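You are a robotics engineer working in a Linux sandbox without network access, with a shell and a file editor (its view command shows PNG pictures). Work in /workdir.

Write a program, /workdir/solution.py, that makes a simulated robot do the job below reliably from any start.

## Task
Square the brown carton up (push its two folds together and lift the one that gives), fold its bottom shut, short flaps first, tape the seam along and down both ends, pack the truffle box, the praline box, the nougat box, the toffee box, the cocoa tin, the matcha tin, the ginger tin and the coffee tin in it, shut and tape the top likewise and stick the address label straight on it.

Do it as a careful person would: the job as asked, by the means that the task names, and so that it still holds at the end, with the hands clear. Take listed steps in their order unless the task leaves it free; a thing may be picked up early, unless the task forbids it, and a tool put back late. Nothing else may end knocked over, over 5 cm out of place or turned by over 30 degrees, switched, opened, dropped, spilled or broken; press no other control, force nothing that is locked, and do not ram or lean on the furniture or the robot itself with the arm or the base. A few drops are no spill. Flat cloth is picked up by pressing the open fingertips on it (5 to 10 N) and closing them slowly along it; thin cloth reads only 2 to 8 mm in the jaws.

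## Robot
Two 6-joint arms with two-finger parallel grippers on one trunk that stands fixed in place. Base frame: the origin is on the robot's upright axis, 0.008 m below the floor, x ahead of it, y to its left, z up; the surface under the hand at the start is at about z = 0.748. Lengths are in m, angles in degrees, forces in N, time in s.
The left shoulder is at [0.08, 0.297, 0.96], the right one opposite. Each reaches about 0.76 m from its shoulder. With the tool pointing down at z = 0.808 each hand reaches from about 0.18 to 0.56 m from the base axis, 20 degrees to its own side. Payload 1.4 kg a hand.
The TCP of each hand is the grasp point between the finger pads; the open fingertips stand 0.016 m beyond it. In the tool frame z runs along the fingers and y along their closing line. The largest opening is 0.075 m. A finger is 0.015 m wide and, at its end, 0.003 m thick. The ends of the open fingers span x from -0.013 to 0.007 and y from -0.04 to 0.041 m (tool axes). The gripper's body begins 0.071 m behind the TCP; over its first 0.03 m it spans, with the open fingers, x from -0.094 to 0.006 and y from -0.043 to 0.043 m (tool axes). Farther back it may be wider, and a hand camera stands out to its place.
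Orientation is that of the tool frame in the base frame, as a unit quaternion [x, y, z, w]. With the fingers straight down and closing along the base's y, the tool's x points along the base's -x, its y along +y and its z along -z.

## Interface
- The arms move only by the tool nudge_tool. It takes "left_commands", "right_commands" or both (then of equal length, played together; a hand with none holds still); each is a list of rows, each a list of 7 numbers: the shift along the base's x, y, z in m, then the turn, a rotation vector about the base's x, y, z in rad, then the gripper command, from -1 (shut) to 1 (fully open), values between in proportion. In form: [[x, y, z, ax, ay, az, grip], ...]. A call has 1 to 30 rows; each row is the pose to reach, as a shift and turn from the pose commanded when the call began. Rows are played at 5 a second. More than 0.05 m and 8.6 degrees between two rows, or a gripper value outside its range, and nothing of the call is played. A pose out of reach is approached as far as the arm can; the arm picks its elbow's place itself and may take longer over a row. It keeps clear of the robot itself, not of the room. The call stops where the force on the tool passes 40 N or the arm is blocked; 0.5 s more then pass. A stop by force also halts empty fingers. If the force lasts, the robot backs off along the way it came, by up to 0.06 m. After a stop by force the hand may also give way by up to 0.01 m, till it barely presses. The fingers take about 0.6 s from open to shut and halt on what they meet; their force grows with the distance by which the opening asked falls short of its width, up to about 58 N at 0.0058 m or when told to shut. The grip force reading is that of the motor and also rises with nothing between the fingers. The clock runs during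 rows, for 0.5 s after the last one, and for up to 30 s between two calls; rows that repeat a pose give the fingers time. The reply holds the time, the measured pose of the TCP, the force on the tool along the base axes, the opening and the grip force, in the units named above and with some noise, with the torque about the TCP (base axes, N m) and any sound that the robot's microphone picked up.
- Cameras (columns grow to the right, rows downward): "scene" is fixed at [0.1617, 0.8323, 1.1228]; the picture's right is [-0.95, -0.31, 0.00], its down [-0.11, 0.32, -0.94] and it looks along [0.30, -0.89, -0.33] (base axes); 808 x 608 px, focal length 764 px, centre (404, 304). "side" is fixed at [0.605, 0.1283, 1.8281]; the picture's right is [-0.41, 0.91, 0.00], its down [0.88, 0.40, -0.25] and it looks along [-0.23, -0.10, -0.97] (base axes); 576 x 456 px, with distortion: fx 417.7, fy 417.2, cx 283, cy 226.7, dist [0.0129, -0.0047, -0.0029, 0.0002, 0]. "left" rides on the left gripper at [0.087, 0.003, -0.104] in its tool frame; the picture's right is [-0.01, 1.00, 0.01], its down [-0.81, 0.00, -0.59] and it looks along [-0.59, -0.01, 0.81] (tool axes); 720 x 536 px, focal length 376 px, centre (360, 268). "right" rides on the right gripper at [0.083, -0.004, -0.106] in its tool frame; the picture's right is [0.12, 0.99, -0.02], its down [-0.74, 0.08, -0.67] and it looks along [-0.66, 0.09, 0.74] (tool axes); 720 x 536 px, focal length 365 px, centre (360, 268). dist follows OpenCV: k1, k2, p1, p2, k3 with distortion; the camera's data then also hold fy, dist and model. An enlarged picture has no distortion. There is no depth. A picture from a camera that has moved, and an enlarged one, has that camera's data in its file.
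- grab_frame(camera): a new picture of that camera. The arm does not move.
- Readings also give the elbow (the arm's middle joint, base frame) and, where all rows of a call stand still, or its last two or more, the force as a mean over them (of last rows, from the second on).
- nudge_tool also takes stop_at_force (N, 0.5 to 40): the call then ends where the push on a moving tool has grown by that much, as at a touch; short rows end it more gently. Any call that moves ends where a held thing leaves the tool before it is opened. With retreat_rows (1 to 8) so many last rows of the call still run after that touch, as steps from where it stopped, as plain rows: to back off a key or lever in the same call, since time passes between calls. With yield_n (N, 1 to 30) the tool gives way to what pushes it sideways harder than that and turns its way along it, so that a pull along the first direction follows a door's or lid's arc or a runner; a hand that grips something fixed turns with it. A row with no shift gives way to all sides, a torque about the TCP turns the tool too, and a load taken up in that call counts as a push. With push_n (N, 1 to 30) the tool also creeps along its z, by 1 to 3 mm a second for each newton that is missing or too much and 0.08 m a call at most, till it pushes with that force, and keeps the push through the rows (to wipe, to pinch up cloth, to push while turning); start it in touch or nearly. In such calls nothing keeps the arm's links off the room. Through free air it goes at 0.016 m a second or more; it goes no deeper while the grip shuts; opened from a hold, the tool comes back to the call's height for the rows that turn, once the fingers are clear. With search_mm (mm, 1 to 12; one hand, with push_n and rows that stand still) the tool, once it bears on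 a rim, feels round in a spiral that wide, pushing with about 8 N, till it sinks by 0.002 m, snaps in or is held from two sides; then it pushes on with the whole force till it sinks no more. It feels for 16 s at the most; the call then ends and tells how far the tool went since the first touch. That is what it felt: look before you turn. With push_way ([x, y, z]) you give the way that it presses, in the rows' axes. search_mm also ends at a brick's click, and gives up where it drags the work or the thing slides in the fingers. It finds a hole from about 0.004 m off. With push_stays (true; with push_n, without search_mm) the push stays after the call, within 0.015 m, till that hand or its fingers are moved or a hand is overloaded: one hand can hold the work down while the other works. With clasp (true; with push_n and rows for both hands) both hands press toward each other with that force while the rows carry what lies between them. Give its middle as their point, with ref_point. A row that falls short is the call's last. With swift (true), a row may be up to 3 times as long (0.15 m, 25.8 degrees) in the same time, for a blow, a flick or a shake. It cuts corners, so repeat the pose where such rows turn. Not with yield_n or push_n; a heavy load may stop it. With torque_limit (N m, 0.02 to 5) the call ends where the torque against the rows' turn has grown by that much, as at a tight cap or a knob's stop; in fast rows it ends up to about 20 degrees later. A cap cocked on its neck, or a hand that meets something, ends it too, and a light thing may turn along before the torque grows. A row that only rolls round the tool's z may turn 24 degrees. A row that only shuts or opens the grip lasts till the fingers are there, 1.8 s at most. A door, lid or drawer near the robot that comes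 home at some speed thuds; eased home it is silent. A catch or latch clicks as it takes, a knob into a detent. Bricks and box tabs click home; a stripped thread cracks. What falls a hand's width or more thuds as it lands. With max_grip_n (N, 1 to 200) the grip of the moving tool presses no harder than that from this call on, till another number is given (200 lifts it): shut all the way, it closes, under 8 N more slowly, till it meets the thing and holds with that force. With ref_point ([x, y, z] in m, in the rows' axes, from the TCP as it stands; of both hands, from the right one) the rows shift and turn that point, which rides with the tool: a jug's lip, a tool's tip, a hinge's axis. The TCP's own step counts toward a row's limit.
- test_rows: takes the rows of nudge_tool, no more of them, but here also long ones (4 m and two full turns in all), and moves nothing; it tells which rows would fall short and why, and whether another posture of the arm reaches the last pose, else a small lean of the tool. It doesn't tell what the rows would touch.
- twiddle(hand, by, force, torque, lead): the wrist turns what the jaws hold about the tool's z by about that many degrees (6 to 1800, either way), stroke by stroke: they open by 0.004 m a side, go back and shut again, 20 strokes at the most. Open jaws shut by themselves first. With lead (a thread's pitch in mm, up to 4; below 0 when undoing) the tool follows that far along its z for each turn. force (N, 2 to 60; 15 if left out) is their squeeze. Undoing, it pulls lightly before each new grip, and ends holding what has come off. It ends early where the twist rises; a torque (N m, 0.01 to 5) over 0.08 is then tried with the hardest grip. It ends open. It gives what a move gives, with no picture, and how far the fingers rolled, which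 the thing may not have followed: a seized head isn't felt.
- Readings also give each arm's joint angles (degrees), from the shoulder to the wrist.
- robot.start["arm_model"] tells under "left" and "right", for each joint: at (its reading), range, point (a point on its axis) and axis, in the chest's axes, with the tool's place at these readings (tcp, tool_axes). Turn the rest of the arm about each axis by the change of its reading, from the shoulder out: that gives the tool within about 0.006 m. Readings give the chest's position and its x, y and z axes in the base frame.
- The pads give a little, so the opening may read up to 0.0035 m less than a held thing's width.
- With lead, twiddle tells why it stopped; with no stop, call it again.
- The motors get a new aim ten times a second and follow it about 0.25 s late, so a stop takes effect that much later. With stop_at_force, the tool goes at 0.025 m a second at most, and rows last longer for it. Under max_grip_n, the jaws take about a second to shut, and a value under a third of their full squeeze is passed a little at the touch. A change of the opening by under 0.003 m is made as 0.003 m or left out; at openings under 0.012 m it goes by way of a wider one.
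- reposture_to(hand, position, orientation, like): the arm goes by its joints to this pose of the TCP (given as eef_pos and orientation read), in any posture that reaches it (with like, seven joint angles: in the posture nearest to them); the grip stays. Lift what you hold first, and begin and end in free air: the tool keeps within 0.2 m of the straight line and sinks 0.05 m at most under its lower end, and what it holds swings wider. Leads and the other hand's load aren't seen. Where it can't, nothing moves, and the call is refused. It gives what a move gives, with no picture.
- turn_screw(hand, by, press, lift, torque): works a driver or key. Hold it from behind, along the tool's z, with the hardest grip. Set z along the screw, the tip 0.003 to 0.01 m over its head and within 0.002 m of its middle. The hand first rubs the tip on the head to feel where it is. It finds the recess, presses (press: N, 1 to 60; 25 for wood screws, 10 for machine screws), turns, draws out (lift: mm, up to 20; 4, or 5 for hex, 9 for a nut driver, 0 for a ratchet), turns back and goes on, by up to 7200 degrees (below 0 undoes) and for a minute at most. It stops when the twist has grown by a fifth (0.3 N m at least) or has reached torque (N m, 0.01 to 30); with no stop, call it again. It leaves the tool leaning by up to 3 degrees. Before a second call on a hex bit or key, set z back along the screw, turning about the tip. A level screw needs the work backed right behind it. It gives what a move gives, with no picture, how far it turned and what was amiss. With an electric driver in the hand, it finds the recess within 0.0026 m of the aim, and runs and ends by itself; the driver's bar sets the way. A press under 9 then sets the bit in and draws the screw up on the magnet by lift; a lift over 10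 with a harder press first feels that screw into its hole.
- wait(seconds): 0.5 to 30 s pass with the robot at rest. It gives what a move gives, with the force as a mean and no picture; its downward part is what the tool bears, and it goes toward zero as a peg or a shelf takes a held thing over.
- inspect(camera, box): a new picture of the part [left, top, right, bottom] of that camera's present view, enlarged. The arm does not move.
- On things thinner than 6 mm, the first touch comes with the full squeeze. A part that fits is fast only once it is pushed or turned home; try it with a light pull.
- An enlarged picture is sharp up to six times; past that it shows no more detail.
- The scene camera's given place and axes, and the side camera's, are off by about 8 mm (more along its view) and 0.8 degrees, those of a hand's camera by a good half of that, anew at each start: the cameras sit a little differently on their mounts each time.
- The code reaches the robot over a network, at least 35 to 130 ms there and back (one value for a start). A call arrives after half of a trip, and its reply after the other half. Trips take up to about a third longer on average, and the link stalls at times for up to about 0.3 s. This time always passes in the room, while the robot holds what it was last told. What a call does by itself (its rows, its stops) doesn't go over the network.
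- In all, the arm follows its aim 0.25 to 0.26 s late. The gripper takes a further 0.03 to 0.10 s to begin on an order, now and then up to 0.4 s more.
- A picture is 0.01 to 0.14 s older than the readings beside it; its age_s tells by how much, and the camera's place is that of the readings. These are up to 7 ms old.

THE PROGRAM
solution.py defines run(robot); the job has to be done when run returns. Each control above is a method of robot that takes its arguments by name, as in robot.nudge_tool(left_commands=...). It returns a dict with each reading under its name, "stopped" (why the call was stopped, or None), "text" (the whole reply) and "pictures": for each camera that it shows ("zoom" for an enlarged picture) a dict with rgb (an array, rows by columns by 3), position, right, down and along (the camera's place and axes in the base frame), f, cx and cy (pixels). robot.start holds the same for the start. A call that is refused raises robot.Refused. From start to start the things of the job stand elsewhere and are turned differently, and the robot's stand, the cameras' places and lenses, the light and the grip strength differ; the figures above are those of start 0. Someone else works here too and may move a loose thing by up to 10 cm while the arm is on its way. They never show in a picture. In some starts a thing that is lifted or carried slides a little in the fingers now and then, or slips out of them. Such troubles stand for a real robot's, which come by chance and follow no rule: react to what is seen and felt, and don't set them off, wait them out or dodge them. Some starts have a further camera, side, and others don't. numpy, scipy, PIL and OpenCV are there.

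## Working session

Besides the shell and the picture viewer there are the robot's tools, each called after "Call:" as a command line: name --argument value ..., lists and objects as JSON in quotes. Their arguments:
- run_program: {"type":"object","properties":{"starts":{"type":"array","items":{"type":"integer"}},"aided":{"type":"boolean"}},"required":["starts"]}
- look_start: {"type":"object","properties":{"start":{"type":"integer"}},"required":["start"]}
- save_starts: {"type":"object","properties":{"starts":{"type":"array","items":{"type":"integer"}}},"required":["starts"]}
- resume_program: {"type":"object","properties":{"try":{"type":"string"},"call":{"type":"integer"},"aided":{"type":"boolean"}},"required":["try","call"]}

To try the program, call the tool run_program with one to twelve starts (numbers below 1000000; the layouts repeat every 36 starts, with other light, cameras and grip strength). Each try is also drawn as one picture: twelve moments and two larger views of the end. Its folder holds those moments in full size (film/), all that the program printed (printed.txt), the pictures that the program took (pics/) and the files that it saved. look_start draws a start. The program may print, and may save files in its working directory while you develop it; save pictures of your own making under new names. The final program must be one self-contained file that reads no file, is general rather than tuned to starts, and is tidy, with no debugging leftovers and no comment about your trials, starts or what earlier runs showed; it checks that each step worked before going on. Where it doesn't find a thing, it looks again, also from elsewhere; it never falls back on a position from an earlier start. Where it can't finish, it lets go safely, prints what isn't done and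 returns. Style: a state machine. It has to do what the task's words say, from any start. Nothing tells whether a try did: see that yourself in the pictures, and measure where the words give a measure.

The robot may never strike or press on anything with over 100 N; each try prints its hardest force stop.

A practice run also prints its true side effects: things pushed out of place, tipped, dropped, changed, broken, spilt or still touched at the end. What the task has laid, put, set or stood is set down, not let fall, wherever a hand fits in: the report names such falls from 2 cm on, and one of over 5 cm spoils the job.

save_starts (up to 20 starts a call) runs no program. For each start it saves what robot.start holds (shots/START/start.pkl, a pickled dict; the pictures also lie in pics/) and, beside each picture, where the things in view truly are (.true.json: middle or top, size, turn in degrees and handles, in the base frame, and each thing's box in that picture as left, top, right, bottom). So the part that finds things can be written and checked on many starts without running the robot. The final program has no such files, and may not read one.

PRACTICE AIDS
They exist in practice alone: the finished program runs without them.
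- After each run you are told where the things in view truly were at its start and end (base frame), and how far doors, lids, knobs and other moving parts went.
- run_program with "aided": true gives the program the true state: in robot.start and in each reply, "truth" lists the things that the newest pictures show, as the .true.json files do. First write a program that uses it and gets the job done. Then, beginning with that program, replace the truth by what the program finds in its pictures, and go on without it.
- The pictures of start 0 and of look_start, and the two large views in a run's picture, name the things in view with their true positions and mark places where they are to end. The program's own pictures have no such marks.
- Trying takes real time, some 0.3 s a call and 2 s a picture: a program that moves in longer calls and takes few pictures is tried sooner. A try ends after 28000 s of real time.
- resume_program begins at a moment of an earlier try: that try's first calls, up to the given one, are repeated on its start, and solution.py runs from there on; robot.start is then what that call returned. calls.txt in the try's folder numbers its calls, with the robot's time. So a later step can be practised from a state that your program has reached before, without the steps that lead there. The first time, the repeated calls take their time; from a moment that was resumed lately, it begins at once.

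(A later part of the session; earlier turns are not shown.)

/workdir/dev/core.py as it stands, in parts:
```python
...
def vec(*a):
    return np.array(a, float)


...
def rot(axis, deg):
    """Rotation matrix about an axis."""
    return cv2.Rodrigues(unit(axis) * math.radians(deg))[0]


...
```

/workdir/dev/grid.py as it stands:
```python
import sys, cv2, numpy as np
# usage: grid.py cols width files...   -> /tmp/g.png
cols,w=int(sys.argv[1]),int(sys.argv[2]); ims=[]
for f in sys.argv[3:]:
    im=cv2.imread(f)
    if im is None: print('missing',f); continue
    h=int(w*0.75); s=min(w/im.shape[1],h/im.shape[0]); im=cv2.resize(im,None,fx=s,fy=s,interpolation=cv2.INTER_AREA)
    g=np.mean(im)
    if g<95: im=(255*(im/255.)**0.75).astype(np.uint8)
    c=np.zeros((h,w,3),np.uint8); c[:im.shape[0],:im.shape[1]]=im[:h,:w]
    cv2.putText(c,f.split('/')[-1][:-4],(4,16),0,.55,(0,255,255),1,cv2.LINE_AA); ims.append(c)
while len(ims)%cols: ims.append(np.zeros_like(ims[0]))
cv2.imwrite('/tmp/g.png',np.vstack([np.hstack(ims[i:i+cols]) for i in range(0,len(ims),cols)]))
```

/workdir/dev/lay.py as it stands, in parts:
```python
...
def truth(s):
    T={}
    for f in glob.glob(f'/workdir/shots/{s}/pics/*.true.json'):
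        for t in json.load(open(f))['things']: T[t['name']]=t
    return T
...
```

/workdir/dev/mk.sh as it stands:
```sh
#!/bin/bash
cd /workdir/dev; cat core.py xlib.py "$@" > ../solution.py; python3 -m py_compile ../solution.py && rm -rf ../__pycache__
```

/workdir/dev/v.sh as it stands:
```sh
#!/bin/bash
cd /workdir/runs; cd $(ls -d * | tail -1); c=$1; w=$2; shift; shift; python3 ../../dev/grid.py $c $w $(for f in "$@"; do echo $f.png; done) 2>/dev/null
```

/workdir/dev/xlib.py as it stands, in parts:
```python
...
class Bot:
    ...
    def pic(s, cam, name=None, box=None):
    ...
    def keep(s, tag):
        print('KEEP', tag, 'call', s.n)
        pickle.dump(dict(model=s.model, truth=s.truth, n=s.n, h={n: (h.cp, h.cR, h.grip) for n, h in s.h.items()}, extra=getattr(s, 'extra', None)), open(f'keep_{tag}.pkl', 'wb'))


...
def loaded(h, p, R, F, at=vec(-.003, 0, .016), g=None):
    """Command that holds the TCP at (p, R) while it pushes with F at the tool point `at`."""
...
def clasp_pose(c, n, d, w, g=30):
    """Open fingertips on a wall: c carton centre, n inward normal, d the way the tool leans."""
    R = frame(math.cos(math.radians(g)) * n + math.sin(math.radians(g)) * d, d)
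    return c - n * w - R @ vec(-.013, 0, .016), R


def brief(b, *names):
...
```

Call:
resume_program --try "017_start0" --call 59 --aided true

```text
start 0: the program ran to its end; ended at 93 s after 12 calls; force stops 0; side effects: order carton right is still touched; order carton left is still touched; order carton right bottom is still touched; picture: runs/018_start0/film.png
truly, at the start (base frame, m): brown carton middle [0.387, 0.045, 0.749], turned -89.0 degrees; truffle box middle [0.423, 0.257, 0.766], turned -152.0 degrees; brown carton inside top [0.343, 0.044, 0.831], turned -89.0 degrees; praline box middle [0.328, 0.382, 0.766], turned 79.0 degrees; nougat box middle [0.602, 0.26, 0.766], turned 83.0 degrees; toffee box middle [0.51, 0.197, 0.766], turned -107.0 degrees; cocoa tin middle [0.322, 0.272, 0.766], turned 84.0 degrees; matcha tin middle [0.476, 0.336, 0.766], turned -6.0 degrees; ginger tin middle [0.392, 0.38, 0.766], turned 173.0 degrees; coffee tin middle [0.311, 0.206, 0.766], turned 79.0 degrees; address label middle [0.366, -0.559, 0.823], turned -68.0 degrees; brown carton back bottom flap middle [0.3, -0.117, 0.759], turned to 0.0 degrees (shut 90.0, open 0.0); brown carton front bottom flap middle [0.296, 0.043, 0.749], turned to 0.0 degrees (shut 90.0, open 0.0); brown carton left bottom flap middle [0.299, 0.078, 0.756], turned to 0.0 degrees (shut 90.0, open 0.0); brown carton back wall middle [0.391, -0.115, 0.759], turned to 178.0 degrees (shut 90.0, open 0.0); brown carton left wall middle [0.387, 0.08, 0.756], turned to 2.0 degrees (shut 90.0, open 0.0)
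truly, at the end (base frame, m): brown carton middle [0.393, 0.03, 0.801], turned -80.0 degrees; truffle box middle [0.423, 0.257, 0.766], turned -152.0 degrees; brown carton inside top [0.35, 0.029, 0.884], turned -80.0 degrees; praline box middle [0.361, 0.392, 0.766], turned 82.0 degrees; nougat box middle [0.602, 0.26, 0.766], turned 83.0 degrees; toffee box middle [0.51, 0.197, 0.766], turned -107.0 degrees; cocoa tin middle [0.322, 0.272, 0.766], turned 84.0 degrees; matcha tin middle [0.476, 0.336, 0.766], turned -6.0 degrees; ginger tin middle [0.407, 0.38, 0.766], turned 165.0 degrees; coffee tin middle [0.311, 0.206, 0.766], turned 79.0 degrees; address label middle [0.366, -0.559, 0.823], turned -68.0 degrees; brown carton left wall middle [0.376, 0.134, 0.873], turned to 77.4 degrees (shut 90.0, open 0.0); brown carton right wall middle [0.418, -0.095, 0.891], turned to 77.4 degrees (shut 90.0, open 0.0); brown carton right bottom flap middle [0.332, -0.109, 0.894], turned to 2.2 degrees (shut 90.0, open 0.0); brown carton left bottom flap middle [0.29, 0.119, 0.876], turned to -0.0 degrees (shut 90.0, open 0.0); brown carton left top flap middle [0.463, 0.149, 0.871], turned to 1.1 degrees (shut 90.0, open 0.0)
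truly, parts that move: brown carton back bottom flap turns from 90 (shut) to 0 (open) degrees: 0 at the start, 0 to 0 on the way, 0 at the end; brown carton front bottom flap turns from 90 (shut) to 0 (open) degrees: 0 at the start, 0 to 0 on the way, 0 at the end; brown carton left bottom flap turns from 90 (shut) to 0 (open) degrees: 0 at the start, 0 to 0 on the way, -0 at the end; brown carton back wall turns from 90 (shut) to 0 (open) degrees: 178 at the start, 101.8 to 178 on the way, 101.8 at the end; brown carton left wall turns from 90 (shut) to 0 (open) degrees: 2 at the start, 2 to 95.7 on the way, 77.4 at the end; brown carton right wall turns from 90 (shut) to 0 (open) degrees: 95.7 at the start, 75.4 to 95.7 on the way, 77.4 at the end; brown carton right bottom flap turns from 90 (shut) to 0 (open) degrees: -0 at the start, -0 to 2.2 on the way, 2.2 at the end; brown carton left top flap turns from 90 (shut) to 0 (open) degrees: 1.1 at the start, 1.1 to 1.1 on the way, 1.1 at the end
#60 l [0.384  0.1487 0.8316] e [ 10  20 -11] F [-1.5  6.5 -0.6] w74.9
#60 r [ 0.3899 -0.1131  0.8341] e [ 14 -21 -12] F [-0.3 -7.8 -0.4] w74.9
  T C@0.399,0.029,0.755 lw=80@0.381,0.134,0.831 rw=80@0.421,-0.096,0.841 rbf=2 lbf=-0 ltf=1 rtf=-0
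#64 l [0.3822 0.149  0.8424] e [  8  20 -15] F [-0.2  6.9 -3.6] w74.9
#64 r [ 0.3925 -0.112   0.852 ] e [ 17 -20  -9] F [ 1.5 -7.7 -2.8] w74.9
  T C@0.396,0.030,0.768 lw=78@0.379,0.135,0.841 rw=78@0.421,-0.095,0.857 rbf=2 lbf=-0 ltf=1 rtf=-0
#66 l [0.3813 0.1488 0.8569] e [  7  20 -16] F [-0.6  5.5 -4.1] w74.9
#66 r [ 0.3923 -0.1119  0.8677] e [ 17 -20  -8] F [ 1.9 -6.  -2.4] w74.9
  T C@0.395,0.030,0.783 lw=78@0.378,0.135,0.855 rw=78@0.420,-0.095,0.873 rbf=2 lbf=-0 ltf=1 rtf=-0
#68 l [0.3795 0.1488 0.875 ] e [  5  20 -18] F [-0.6  7.  -3.7] w74.9
#68 r [ 0.3901 -0.1122  0.8855] e [ 15 -20 -11] F [ 0.8 -6.6 -2.4] w74.9
  T C@0.393,0.030,0.801 lw=77@0.376,0.134,0.873 rw=77@0.418,-0.095,0.891 rbf=2 lbf=-0 ltf=1
```

```bash
cd /workdir/dev; ./v.sh 3 440 b l0 r0 c2 l1 r1
```

```text
(no output)
```

View /tmp/g.png

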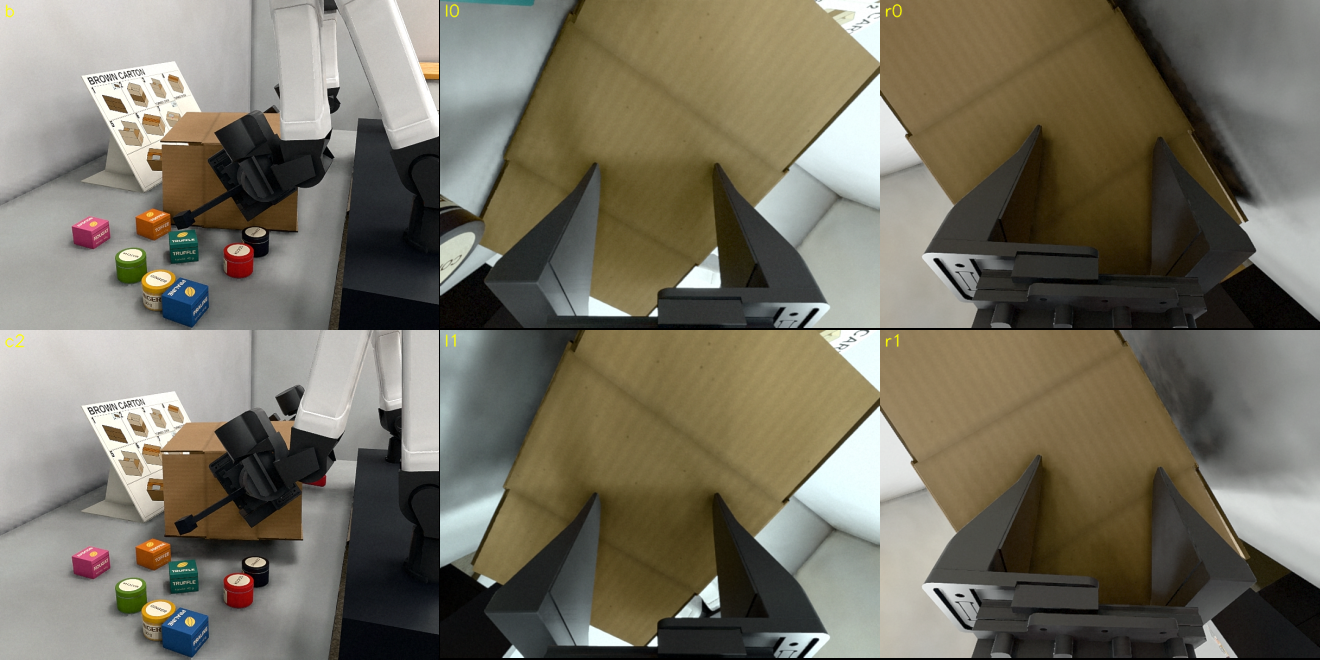

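```bash
cd /workdir/dev; cat > e13.py <<'E'

def run(robot):
    k=pickle.load(open('/workdir/runs/016_start0/keep_pre.pkl','rb'))
    b=Bot(robot,k['model']); b.n=55; b.L.grip=b.Rh.grip=-1; zt=.748
    w=.1185
    def poses(c,psi,gap=0,F=0):
        d=rot(Y,psi)@X; o={}
        for h,n in ((b.L,-Y),(b.Rh,Y)):
            p,R=clasp_pose(c,n,d,w+gap)
            o[h.name]=loaded(h,p,R,n*F+Z*(.45 if F else 0),g=1)
        return o
    def go(ps,**k): b.go(left=[p['left'] for p in ps],right=[p['right'] for p in ps],**k)
    b.go(left=[(b.L.p+vec(0,.06,.10),None)],right=[(b.Rh.p+vec(0,-.06,.02),None)],say=False)
    b.pic('scene'); brief(b,'C','lw','rw')
    c=(np.array(b.truth['brown carton left wall']['centre'])+b.truth['brown carton right wall']['centre'])/2
    go([poses(c+Z*.08,50,.05),poses(c,40,.03),poses(c,40,.01)],hold=1,step=.02)
    b.pic('scene','a'); brief(b,'C','lw','rw')
    go([poses(c,40,0),poses(c,40,0,9)],hold=2,step=.008,turn=2)
    b.pic('scene','b'); brief(b,'C','lw','rw')
    def at(th): 
        return vec(.389-.03*th/90,.02-.025*th/90,zt+.02+.13*math.sin(math.radians(th))+.083*math.cos(math.radians(th)))
    for ths in ((0,15,30,45),(60,75,90)):
        go([poses(at(t),40+t,0,9) for t in ths],hold=1,step=.015,turn=4)
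        b.pic('scene',f'c{ths[-1]}'); brief(b,'C','lw','rw','lbf','ltf')
    b.keep('up')
    e=at(90)-Z*.022
    go([poses(e,130,0,9)],hold=2,step=.005)
    b.pic('scene','d'); brief(b,'C','lw','rw')
    go([poses(e,130,0,0),poses(e,130,.04)],hold=2,step=.008)
    b.pic('scene','e'); brief(b,'C','lw','rw','lbf','ltf')
    b.keep('stand')
E
./mk.sh e13.py
```

```text
(no output)
```

Call:
resume_program --try "016_start0" --call 55 --aided true

```text
start 0: the program ran to its end; ended at 98 s after 15 calls; force stops 0; side effects: none; picture: runs/019_start0/film.png
truly, at the start (base frame, m): brown carton middle [0.387, 0.045, 0.749], turned -89.0 degrees; truffle box middle [0.423, 0.257, 0.766], turned -152.0 degrees; brown carton inside top [0.343, 0.044, 0.831], turned -89.0 degrees; praline box middle [0.328, 0.382, 0.766], turned 79.0 degrees; nougat box middle [0.602, 0.26, 0.766], turned 83.0 degrees; toffee box middle [0.51, 0.197, 0.766], turned -107.0 degrees; cocoa tin middle [0.322, 0.272, 0.766], turned 84.0 degrees; matcha tin middle [0.476, 0.336, 0.766], turned -6.0 degrees; ginger tin middle [0.392, 0.38, 0.766], turned 173.0 degrees; coffee tin middle [0.311, 0.206, 0.766], turned 79.0 degrees; address label middle [0.366, -0.559, 0.823], turned -68.0 degrees; brown carton back bottom flap middle [0.3, -0.117, 0.759], turned to 0.0 degrees (shut 90.0, open 0.0); brown carton front bottom flap middle [0.296, 0.043, 0.749], turned to 0.0 degrees (shut 90.0, open 0.0); brown carton left bottom flap middle [0.299, 0.078, 0.756], turned to 0.0 degrees (shut 90.0, open 0.0); brown carton back wall middle [0.391, -0.115, 0.759], turned to 178.0 degrees (shut 90.0, open 0.0); brown carton left wall middle [0.387, 0.08, 0.756],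 turned to 2.0 degrees (shut 90.0, open 0.0)
truly, at the end (base frame, m): brown carton middle [0.399, 0.087, 0.769], turned -91.0 degrees; truffle box middle [0.423, 0.257, 0.766], turned -152.0 degrees; brown carton inside top [0.354, 0.073, 0.85], turned -91.0 degrees; praline box middle [0.328, 0.382, 0.766], turned 79.0 degrees; nougat box middle [0.602, 0.26, 0.766], turned 83.0 degrees; toffee box middle [0.513, 0.207, 0.766], turned -96.0 degrees; cocoa tin middle [0.322, 0.272, 0.766], turned 84.0 degrees; matcha tin middle [0.476, 0.336, 0.766], turned -6.0 degrees; ginger tin middle [0.392, 0.38, 0.766], turned 173.0 degrees; coffee tin middle [0.311, 0.206, 0.766], turned 79.0 degrees; address label middle [0.366, -0.559, 0.823], turned -68.0 degrees; brown carton left bottom flap middle [0.312, 0.124, 0.815], turned to -0.0 degrees (shut 90.0, open 0.0); brown carton left wall middle [0.399, 0.123, 0.815], turned to 26.0 degrees (shut 90.0, open 0.0); brown carton back wall middle [0.397, -0.068, 0.817], turned to 154.0 degrees (shut 90.0, open 0.0); brown carton right wall middle [0.397, -0.105, 0.771], turned to 26.0 degrees (shut 90.0, open 0.0); brown carton back bottom flap middle [0.306, -0.067, 0.817], turned to 0.0 degrees (shut 90.0, open 0.0)
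truly, parts that move: brown carton back bottom flap turns from 90 (shut) to 0 (open) degrees: 0 at the start, 0 to 0 on the way, 0 at the end; brown carton front bottom flap turns from 90 (shut) to 0 (open) degrees: 0 at the start, 0 to 0 on the way, 0 at the end; brown carton left bottom flap turns from 90 (shut) to 0 (open) degrees: 0 at the start, 0 to 0 on the way, -0 at the end; brown carton back wall turns from 90 (shut) to 0 (open) degrees: 178 at the start, 103.6 to 178 on the way, 154 at the end; brown carton left wall turns from 90 (shut) to 0 (open) degrees: 2 at the start, 2 to 95.7 on the way, 26 at the end; brown carton right wall turns from 90 (shut) to 0 (open) degrees: 95.7 at the start, 16.7 to 95.7 on the way, 26 at the end; brown carton right bottom flap turns from 90 (shut) to 0 (open) degrees: -0 at the start, -0 to -0 on the way, -0 at the end; brown carton left top flap turns from 90 (shut) to 0 (open) degrees: 1.1 at the start, 0.9 to 1.1 on the way, 0.9 at the end
  T C@0.389,0.013,0.749 rw=76@0.390,-0.123,0.829 rbf=-0 Bw=104 rtf=-0 lw=76@0.389,0.111,0.829 Bb=0
#59 l [0.3925 0.1387 0.8306] e [ 0 -4  4] F [0.6 0.5 1.7] w74.9
#59 r [ 0.3957 -0.1525  0.8313] e [4 2 4] F [ 0.5 -0.6  1.4] w74.9
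  T C@0.396,0.080,0.769 lw=17@0.396,0.114,0.801 rw=17@0.401,-0.114,0.759 Bw=163 lbf=-0 ltf=1
#61 l [0.3782 0.1036 0.8424] e [ 0 -3  1] F [-0.8  0.2  0.4] w74.9
#61 r [ 0.3795 -0.1181  0.8417] e [2 1 1] F [-0.2 -0.2 -0.4] w74.9
  T C@0.398,0.085,0.769 lw=19@0.399,0.119,0.805 Bw=161 rw=19@0.397,-0.108,0.762 lbf=-0 Bb=0
#63 l [0.3668 0.119  0.9345] e [-1 -3  2] F [ 2.6  1.7 -0.1] w74.9
#63 r [ 0.3676 -0.1039  0.9338] e [0 3 1] F [-1.9  1.4 -1.5] w74.9
  T C@0.399,0.087,0.769 Bw=154 lw=26@0.399,0.123,0.815 Bb=0 lbf=-0@0.312,0.124,0.815 rw=26@0.397,-0.105,0.771
#65 l [0.3585 0.1074 0.9113] e [-2 -3  2] F [-3.2  0.7  0.5] w74.9
#65 r [ 0.3595 -0.1165  0.911 ] e [-1  4  2] F [-1.7  0.9  0.6] w74.9
  T C@0.399,0.087,0.769 lw=26@0.399,0.123,0.815 lbf=-0@0.312,0.124,0.815 Bw=154 Bb=0 rw=26@0.397,-0.105,0.771
KEEP up call 66
#67 l [0.3598 0.1076 0.8937] e [-1 -3  6] F [-0.9 -0.5  0.9] w74.9
#67 r [ 0.3612 -0.1164  0.8908] e [1 4 3] F [-0.1  0.1  1.1] w74.9
  T C@0.399,0.087,0.769 lw=26@0.399,0.123,0.815 lbf=-0 Bw=154 Bb=0 rw=26@0.397,-0.105,0.771
#69 l [0.3556 0.1681 0.8769] e [-1 -6  3] F [-2.6 -1.4  0.5] w74.9
#69 r [ 0.357  -0.1789  0.8759] e [0 5 2] F [-2.8  1.2  0.5] w74.9
  T C@0.399,0.087,0.769 lbf=-0@0.312,0.124,0.815 lw=26@0.399,0.123,0.815 Bw=154 rw=26@0.397,-0.105,0.771 Bb=0
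KEEP stand call 70
```

```bash
cd /workdir/dev; ./v.sh 3 440 a b c45 c90 d e
```

```text
(no output)
```

View /tmp/g.png

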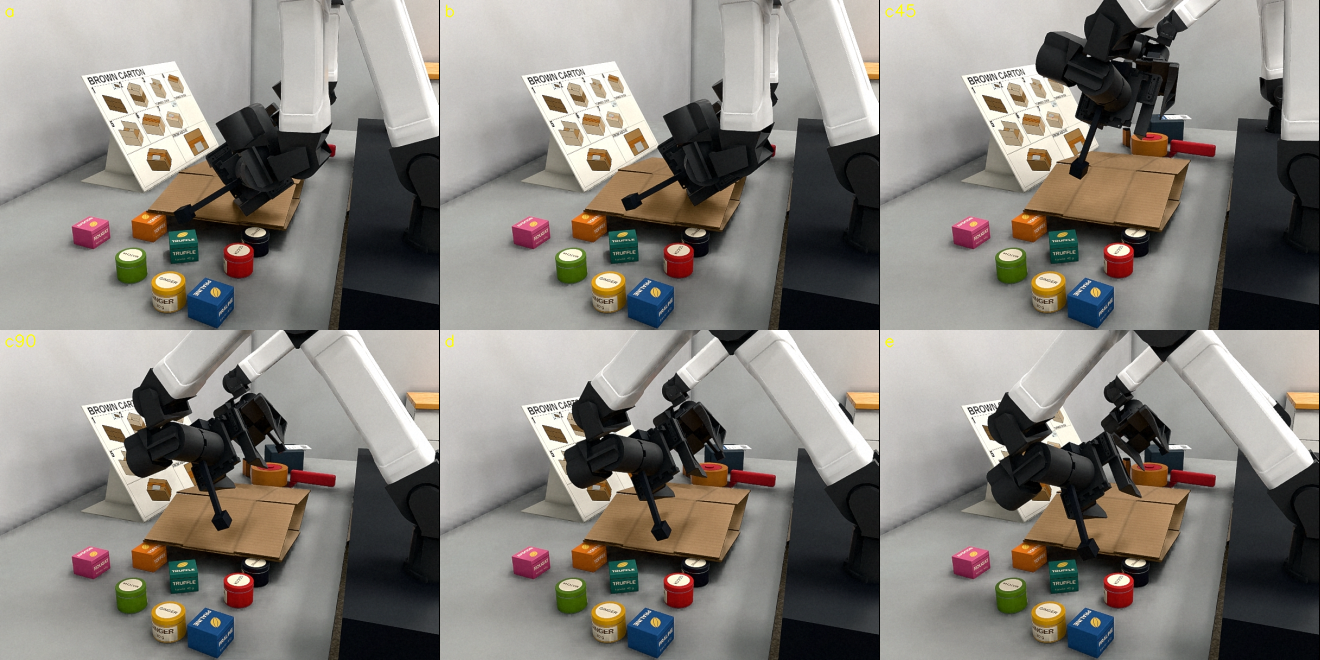

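```bash
cd /workdir/dev; mkdir -p old; mv e*.py old/; cp core.py xlib.py old/; cat > core.py <<'E'
import math
import numpy as np
import cv2
from scipy.spatial.transform import Rotation

X, Y, Z = np.eye(3)


# ---------------------------------------------------------------- geometry

def vec(*a):
    return np.array(a, float)


def norm(v):
    return float(np.linalg.norm(v))


def unit(v):
    return np.asarray(v, float) / norm(v)


def sin(deg):
    return math.sin(math.radians(deg))


def cos(deg):
    return math.cos(math.radians(deg))


def heading(deg):
    return vec(cos(deg), sin(deg), 0)


def bearing(v):
    return math.degrees(math.atan2(v[1], v[0]))


def wrap(deg, period=360):
    return (deg + period / 2) % period - period / 2


def expm(w):
    return cv2.Rodrigues(np.asarray(w, float))[0]


def rot(axis, deg):
    return expm(unit(axis) * math.radians(deg))


def rotvec(R):
    return Rotation.from_matrix(R).as_rotvec()


def angle(A, B):
    return math.degrees(norm(rotvec(A @ B.T)))


def frame(z, x):
    """Tool axes with the fingers along z and the camera's side toward x."""
    z = unit(z)
    x = unit(x - z * np.dot(x, z))
    return np.column_stack([x, np.cross(z, x), z])


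class Pose:
    """A place and three axes. `a @ b` chains two poses or carries points (rows) out of frame a."""

    def __init__(self, p=(0, 0, 0), R=np.eye(3)):
        self.p, self.R = np.array(p, float), np.array(R, float)

    def __matmul__(self, other):
        if isinstance(other, Pose):
            return Pose(self.p + self.R @ other.p, self.R @ other.R)
        return np.asarray(other, float) @ self.R.T + self.p

    def __add__(self, shift):
        return Pose(self.p + shift, self.R)

    def inv(self):
        return Pose(-self.R.T @ self.p, self.R.T)

    def toward(self, other, s):
        return Pose(self.p + (other.p - self.p) * s, expm(rotvec(other.R @ self.R.T) * s) @ self.R)

    def back(self, d):
        """The tool drawn back along its fingers."""
        return self + -d * self.R[:, 2]


def flat(p, yaw):
    return Pose(p, rot(Z, yaw))


# ---------------------------------------------------------------- kinematics

TIP = vec(-.003, 0, .016)
STIFFNESS = vec(80, 80, 80, 10, 10, 10)


def tip_at(point, R, tip=TIP):
    return Pose(point - R @ tip, R)


def hand_balls(opening):
    """Balls (x, y, z, radius) that fill the gripper, in tool axes."""
    balls = []
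    for z, xs, out, r in ((.011, (-.008, .002), .002, .005), (0, (-.009, .001), .003, .007),
                          (-.018, (-.022, -.002), .005, .010), (-.038, (-.048, -.026, -.005), .008, .013),
                          (-.058, (-.082, -.055, -.03, -.007), .011, .014)):
        balls += [(x, s * (opening / 2 + out), z, r) for x in xs for s in (1, -1)]
    balls += [(x, y, -.086, .023) for x in (-.075, -.044, -.013) for y in (-.024, .024)]
    balls += [(-.044, 0, -.125, .04), (-.044, 0, -.166, .042), (.095, 0, -.118, .019)]
    balls += [(x, 0, -.125, .009) for x in (.01, .03, .05, .07)]
    return np.array(balls)


class Chain:
    """One arm: base yaw, three pitch joints, wrist yaw and roll."""
    USED = [0, 1, 3, 4, 5, 6]
    LEVEL = np.radians([0, 0, 90, 0, 90, 0])

    def __init__(self, model, chest):
        used = self.USED
        self.limits = np.radians(model['range'])[used]
        self.zero = np.radians(model['at'])[used]
        self.points = chest @ np.array(model['point'])[used]
        self.axes = np.array([unit(chest.R @ model['axis'][i]) for i in used])
        self.tool = chest @ Pose(model['tcp'], Rotation.from_matrix(np.array(model['tool_axes']).T).as_matrix())
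        self.tool, self.points, self.axes = self.joints(self.LEVEL)
        self.zero = self.LEVEL
        base, shoulder, elbow, pitch, yaw, roll = self.points
        self.base, self.shoulder = base, shoulder
        self.upper, self.fore, self.neck = norm(elbow - shoulder), norm(pitch - elbow), yaw[0] - pitch[0]
        self.bend = math.atan2(pitch[2] - elbow[2], pitch[0] - elbow[0])
        centre = vec(yaw[0], roll[1], roll[2])
        self.wrist = self.tool.inv() @ centre
        self.sign = np.sign([self.axes[0, 2], 1, 1, 1, self.axes[4, 2], self.axes[5, 0]])
        links = [(1, shoulder + (elbow - shoulder) * s, .048) for s in (0, .25, .5, .75, 1)]
        links += [(2, pitch - X * d, .04) for d in (0, .05, .1, .15, .2)]
        links += [(3, centre + Z * .05, .04), (3, (pitch + centre) / 2 + Z * .035, .036)]
        self.link, self.link_ball = [k[0] for k in links], np.array([[*k[1], k[2]] for k in links])

    def frames(self, Q):
        """Turn and shift of each link for rows of joint angles."""
        R, t, out = np.eye(3)[None], np.zeros((1, 3)), []
        for axis, point, a in zip(self.axes, self.points, (np.atleast_2d(Q) - self.zero).T):
            K = np.cross(np.eye(3), axis)
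            step = np.eye(3) + np.sin(a)[:, None, None] * K + (1 - np.cos(a))[:, None, None] * (K @ K)
            t = t + (R @ (point - step @ point)[..., None])[..., 0]
            R = R @ step
            out.append((R, t))
        return out

    def joints(self, q):
        links = [Pose(t[0], R[0]) for R, t in self.frames(q)]
        return (links[-1] @ self.tool, np.array([k @ p for k, p in zip(links, self.points)]),
                np.array([k.R @ a for k, a in zip(links, self.axes)]))

    def pose(self, q):
        R, t = self.frames(q)[-1]
        return Pose(t[0], R[0]) @ self.tool

    def balls(self, Q, hand):
        """Centres (rows, balls, 3) and radii of the arm's balls, then of the given ones of the hand."""
        links = self.frames(Q)
        arm = np.stack([links[i][0] @ b[:3] + links[i][1] for i, b in zip(self.link, self.link_ball)], 1)
        R, t = links[-1]
        tool = (self.tool @ hand[:, :3]) @ R.transpose(0, 2, 1) + t[:, None]
        return np.concatenate([arm, tool], 1), np.r_[self.link_ball[:, 3], hand[:, 3]]

    def solve(self, pose):
        """Joint angles for a pose and their margin to the limits in degrees (below 0: out of reach)."""
        R, w = pose.R, pose @ self.wrist - self.base
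        turn = math.atan2(w[1], w[0])
        c, s = math.cos(turn), math.sin(turn)
        yaw = math.asin(min(1, max(-1, c * R[1, 2] - s * R[0, 2])))
        pitch = math.atan2(-R[2, 2], c * R[0, 2] + s * R[1, 2])
        roll = math.atan2(c * R[1, 0] - s * R[0, 0], c * R[1, 1] - s * R[0, 1])
        if pitch < -math.pi / 2:
            pitch += 2 * math.pi
        a = math.hypot(w[0], w[1]) - (self.shoulder[0] - self.base[0]) - self.neck * math.cos(pitch)
        b = w[2] - (self.shoulder[2] - self.base[2]) + self.neck * math.sin(pitch)
        d = math.hypot(a, b)
        elbow = math.acos(min(1, max(-1, (d * d - self.upper ** 2 - self.fore ** 2) / (2 * self.upper * self.fore))))
        lift = math.atan2(a, b) - math.atan2(self.fore * math.sin(elbow), self.upper + self.fore * math.cos(elbow))
        elbow += self.bend - math.pi / 2
        q = self.LEVEL + self.sign * vec(turn, lift, elbow, pitch - lift - elbow, yaw, roll)
        margin = math.degrees(np.minimum(q - self.limits[:, 0], self.limits[:, 1] - q).min())
        return q, min(margin, (self.upper + self.fore - d) * 1000)

    def loaded(self, pose, forces):
        """The command that holds the soft arm at a pose while it exerts (force, point) pairs."""
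        q = self.solve(pose)[0]
        _, points, axes = self.joints(q)
        torque = sum(np.sum(axes * np.cross(at - points, force), 1) for force, at in forces)
        return self.pose(q + torque / STIFFNESS)


# ---------------------------------------------------------------- room and paths

class Block:
    """An obstacle: a box with a pose and half sizes."""

    def __init__(self, pose, half):
        self.pose, self.half = pose, np.array(half, float)

    def distance(self, points):
        d = np.abs((points - self.pose.p) @ self.pose.R) - self.half
        return np.sqrt((np.maximum(d, 0) ** 2).sum(-1)) + np.minimum(d.max(-1), 0)


ROBOT = [Block(Pose((.02, 0, .62)), (.125, .45, .27)), Block(Pose((-.03, 0, 1.2)), (.04, .04, .5))]


def gap_between(a, b):
    """Least gap between two sets of balls, row by row."""
    d = np.linalg.norm(a[0][:, :, None] - b[0][:, None], axis=-1) - a[1][:, None] - b[1]
    return d.min((1, 2))


class Space:
    """The room as one arm has it, with its hand's balls and the other arm's."""

    def __init__(self, chain, hand, blocks, other=None):
        self.chain, self.hand, self.blocks, self.other = chain, hand, ROBOT + list(blocks), other
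        self.slack = np.r_[np.full(len(chain.link), .008), np.clip(np.linalg.norm(hand[:, :3], axis=1) * .05, 0, .008)]

    def gaps(self, Q):
        centres, radii = self.chain.balls(Q, self.hand)
        centres, radii = centres[:, 2:], (radii + self.slack)[2:]
        gap = np.min([(b.distance(centres) - radii).min(1) for b in self.blocks], 0)
        own = len(self.chain.link) - 2
        gap = np.minimum(gap, .02 + gap_between((centres[:, :3], radii[:3]), (centres[:, own:], radii[own:])))
        if self.other is not None:
            gap = np.minimum(gap, gap_between((centres, radii), self.other) - .01)
        return gap

    def route(self, q0, q1, margin=.02):
        """Joint way points from q0 to q1. Near its two ends the way may be as tight as they are."""
        ends = np.array([q0, q1])
        tight = np.minimum(self.gaps(ends) - .001, margin)

        def free(a, b):
            Q = np.linspace(a, b, int(np.abs(b - a).max() / .025) + 2)
            away = np.abs(Q[:, None] - ends).max(2)
            return (self.gaps(Q) >= np.minimum((tight + np.maximum(away - .03, 0) * .03).min(1), margin)).all()

        if free(q0, q1):
            return [q0, q1]
        rng = np.random.default_rng(0)
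        low = np.maximum(self.chain.limits[:, 0] + .1, ends.min(0) - .8)
        high = np.minimum(self.chain.limits[:, 1] - .1, ends.max(0) + .8)
        low[2] = max(low[2], .5)
        trees = [[(q0, None)], [(q1, None)]]
        for i in range(3000):
            tree, other = trees[i % 2], trees[1 - i % 2]
            aim = rng.uniform(low, high)
            near = min(tree, key=lambda node: norm(node[0] - aim))
            new = near[0] + (aim - near[0]) * min(1, rng.uniform(.15, .7) / norm(aim - near[0]))
            if not free(near[0], new):
                continue
            tree.append((new, near))
            meet = min(other, key=lambda node: norm(node[0] - new))
            if free(new, meet[0]):
                halves = [[], []]
                for half, node in ((halves[i % 2], tree[-1]), (halves[1 - i % 2], meet)):
                    while node:
                        half.append(node[0])
                        node = node[1]
                return shortened(halves[0][::-1] + halves[1], free, rng)
        return None


def shortened(way, free, rng):
    for _ in range(60):
        if len(way) < 3:
            break
        i, j = sorted(rng.choice(len(way) - 1, 2, replace=False))
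        a, b = (way[k] + (way[k + 1] - way[k]) * rng.uniform() for k in (i, j))
        if free(way[i], way[j + 1]):
            way = way[:i + 1] + way[j + 1:]
        elif free(a, b):
            way = way[:i + 1] + [a, b] + way[j + 1:]
    return way
E
./q <<'E'
from core import *
import pickle,time
s=pickle.load(open('../shots/0/start.pkl','rb'))
print(list(s.keys()), s['chest position'], s['chest axes'])
ch={h:Chain(s['arm_model'][h],Pose((0,0,.96))) for h in ('left','right')}
c=ch['right']; rng=np.random.default_rng(0); E=[]
for i in range(200):
    q=np.radians([rng.uniform(-60,60),rng.uniform(0,60),rng.uniform(30,120),rng.uniform(-40,60),rng.uniform(10,170),rng.uniform(-110,110)])
    E.append(np.degrees(np.abs(c.solve(c.pose(q))[0]-q)).max())
print(np.percentile(E,[50,100])); print(c.points)
ims=[]
for run,name in (('017_start0','a'),('017_start0','c90'),('010_start0','b15'),('019_start0','c45')):
    r=[r for r in pickle.load(open(f'../runs/{run}/log.pkl','rb')) if r['name']==name][0]
    im=cv2.imread(f'../runs/{run}/{name}.png'); im=(255*(im/255.)**.6).astype('u1')
    for h in ('left',):
        C,R=ch[h].balls(r[h]['q'],hand_balls(r[h]['w']))
        Q=(C[0]-r['position'])@np.array([r['right'],r['down'],r['along']]).T
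        for q,rr in zip(Q,R): cv2.circle(im,(int(q[0]/q[2]*r['f']+r['cx']),int(q[1]/q[2]*r['f']+r['cy'])),int(rr/q[2]*r['f']),(0,255,0),1)
    B=ROBOT[0]
    P=np.array([[.145,y,.89] for y in (-.45,.45)]); Q=(P-r['position'])@np.array([r['right'],r['down'],r['along']]).T
    u=(Q[:,:2]/Q[:,2:]*r['f']+[r['cx'],r['cy']]).astype(int); cv2.line(im,tuple(u[0]),tuple(u[1]),(0,0,255),1)
    ims.append(im[:520,120:])
cv2.imwrite('/tmp/g.png',np.vstack([np.hstack(ims[:2]),np.hstack(ims[2:])]))
E
```

```text
['stopped', 'text', 'time', 'left_eef_pos', 'left_orientation', 'left_ft_force', 'left_torque', 'left_gripper_width', 'left_gripper_force', 'left_joint angles', 'left_elbow', 'right_eef_pos', 'right_orientation', 'right_ft_force', 'right_torque', 'right_gripper_width', 'right_gripper_force', 'right_joint angles', 'right_elbow', 'chest position', 'chest axes', 'pictures', 'arm_model'] [-0.0001, -0.0, 0.96] [[1.0, 0.0002, 0.0], [-0.0002, 1.0, 0.0], [0.0, 0.0, 1.0]]
[0.0135775  0.06844774]
[[ 0.06       -0.3         0.9191    ]
 [ 0.08002124 -0.30000297  0.96      ]
 [ 0.08000841 -0.30002243  1.22402949]
 [ 0.32498772 -0.2999446   1.28401299]
 [ 0.39907758 -0.30001142  1.32353184]
 [ 0.43428813 -0.30005757  1.28397928]]Traceback (most recent call last):
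  File "<stdin>", line 17, in <module>
ValueError: setting an array element with a sequence. The requested array has an inhomogeneous shape after 1 dimensions. The detected shape was (3,) + inhomogeneous part.
```

View /tmp/g.png

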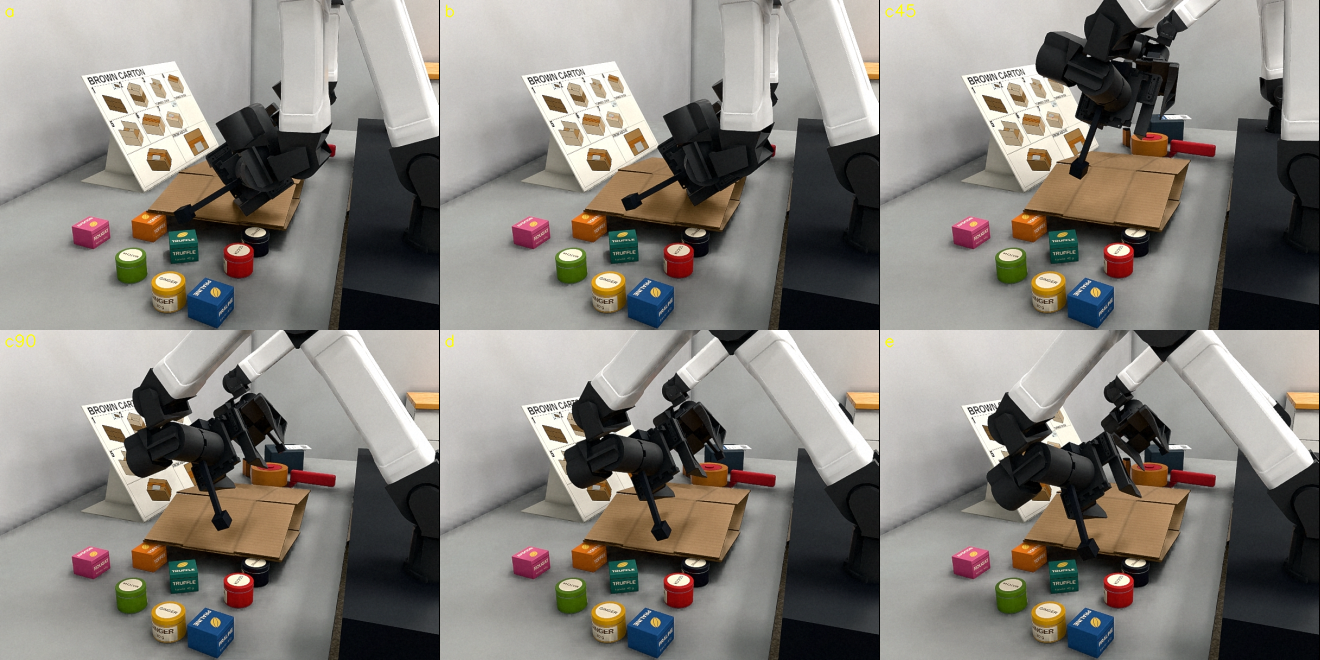

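```bash
cd /workdir/dev; ./q <<'E'
from core import *
import pickle,time
s=pickle.load(open('../shots/0/start.pkl','rb'))
ch={h:Chain(s['arm_model'][h],Pose((0,0,.96))) for h in ('left','right')}
ims=[]
for run,name in (('017_start0','a'),('017_start0','c90'),('010_start0','b15'),('019_start0','c45')):
    r=[r for r in pickle.load(open(f'../runs/{run}/log.pkl','rb')) if r['name']==name][0]
    im=cv2.imread(f'../runs/{run}/{name}.png'); im=(255*(im/255.)**.6).astype('u1')
    M=np.array([np.cross(r['down'],r['along']),r['down'],r['along']]).T
    for h in ('left',):
        C,R=ch[h].balls(r[h]['q'],hand_balls(r[h]['w']))
        Q=(C[0]-r['position'])@M
        for q,rr in zip(Q,R): cv2.circle(im,(int(q[0]/q[2]*r['f']+r['cx']),int(q[1]/q[2]*r['f']+r['cy'])),int(rr/q[2]*r['f']),(0,255,0),1)
    P=np.array([[.145,y,.89] for y in (-.45,.45)]); Q=(P-r['position'])@M
    u=(Q[:,:2]/Q[:,2:]*r['f']+[r['cx'],r['cy']]).astype(int); cv2.line(im,tuple(u[0]),tuple(u[1]),(0,0,255),1)
    ims.append(im[:480,150:])
cv2.imwrite('/tmp/g.png',np.vstack([np.hstack(ims[:2]),np.hstack(ims[2:])]))
E
```

```text
(no output)
```

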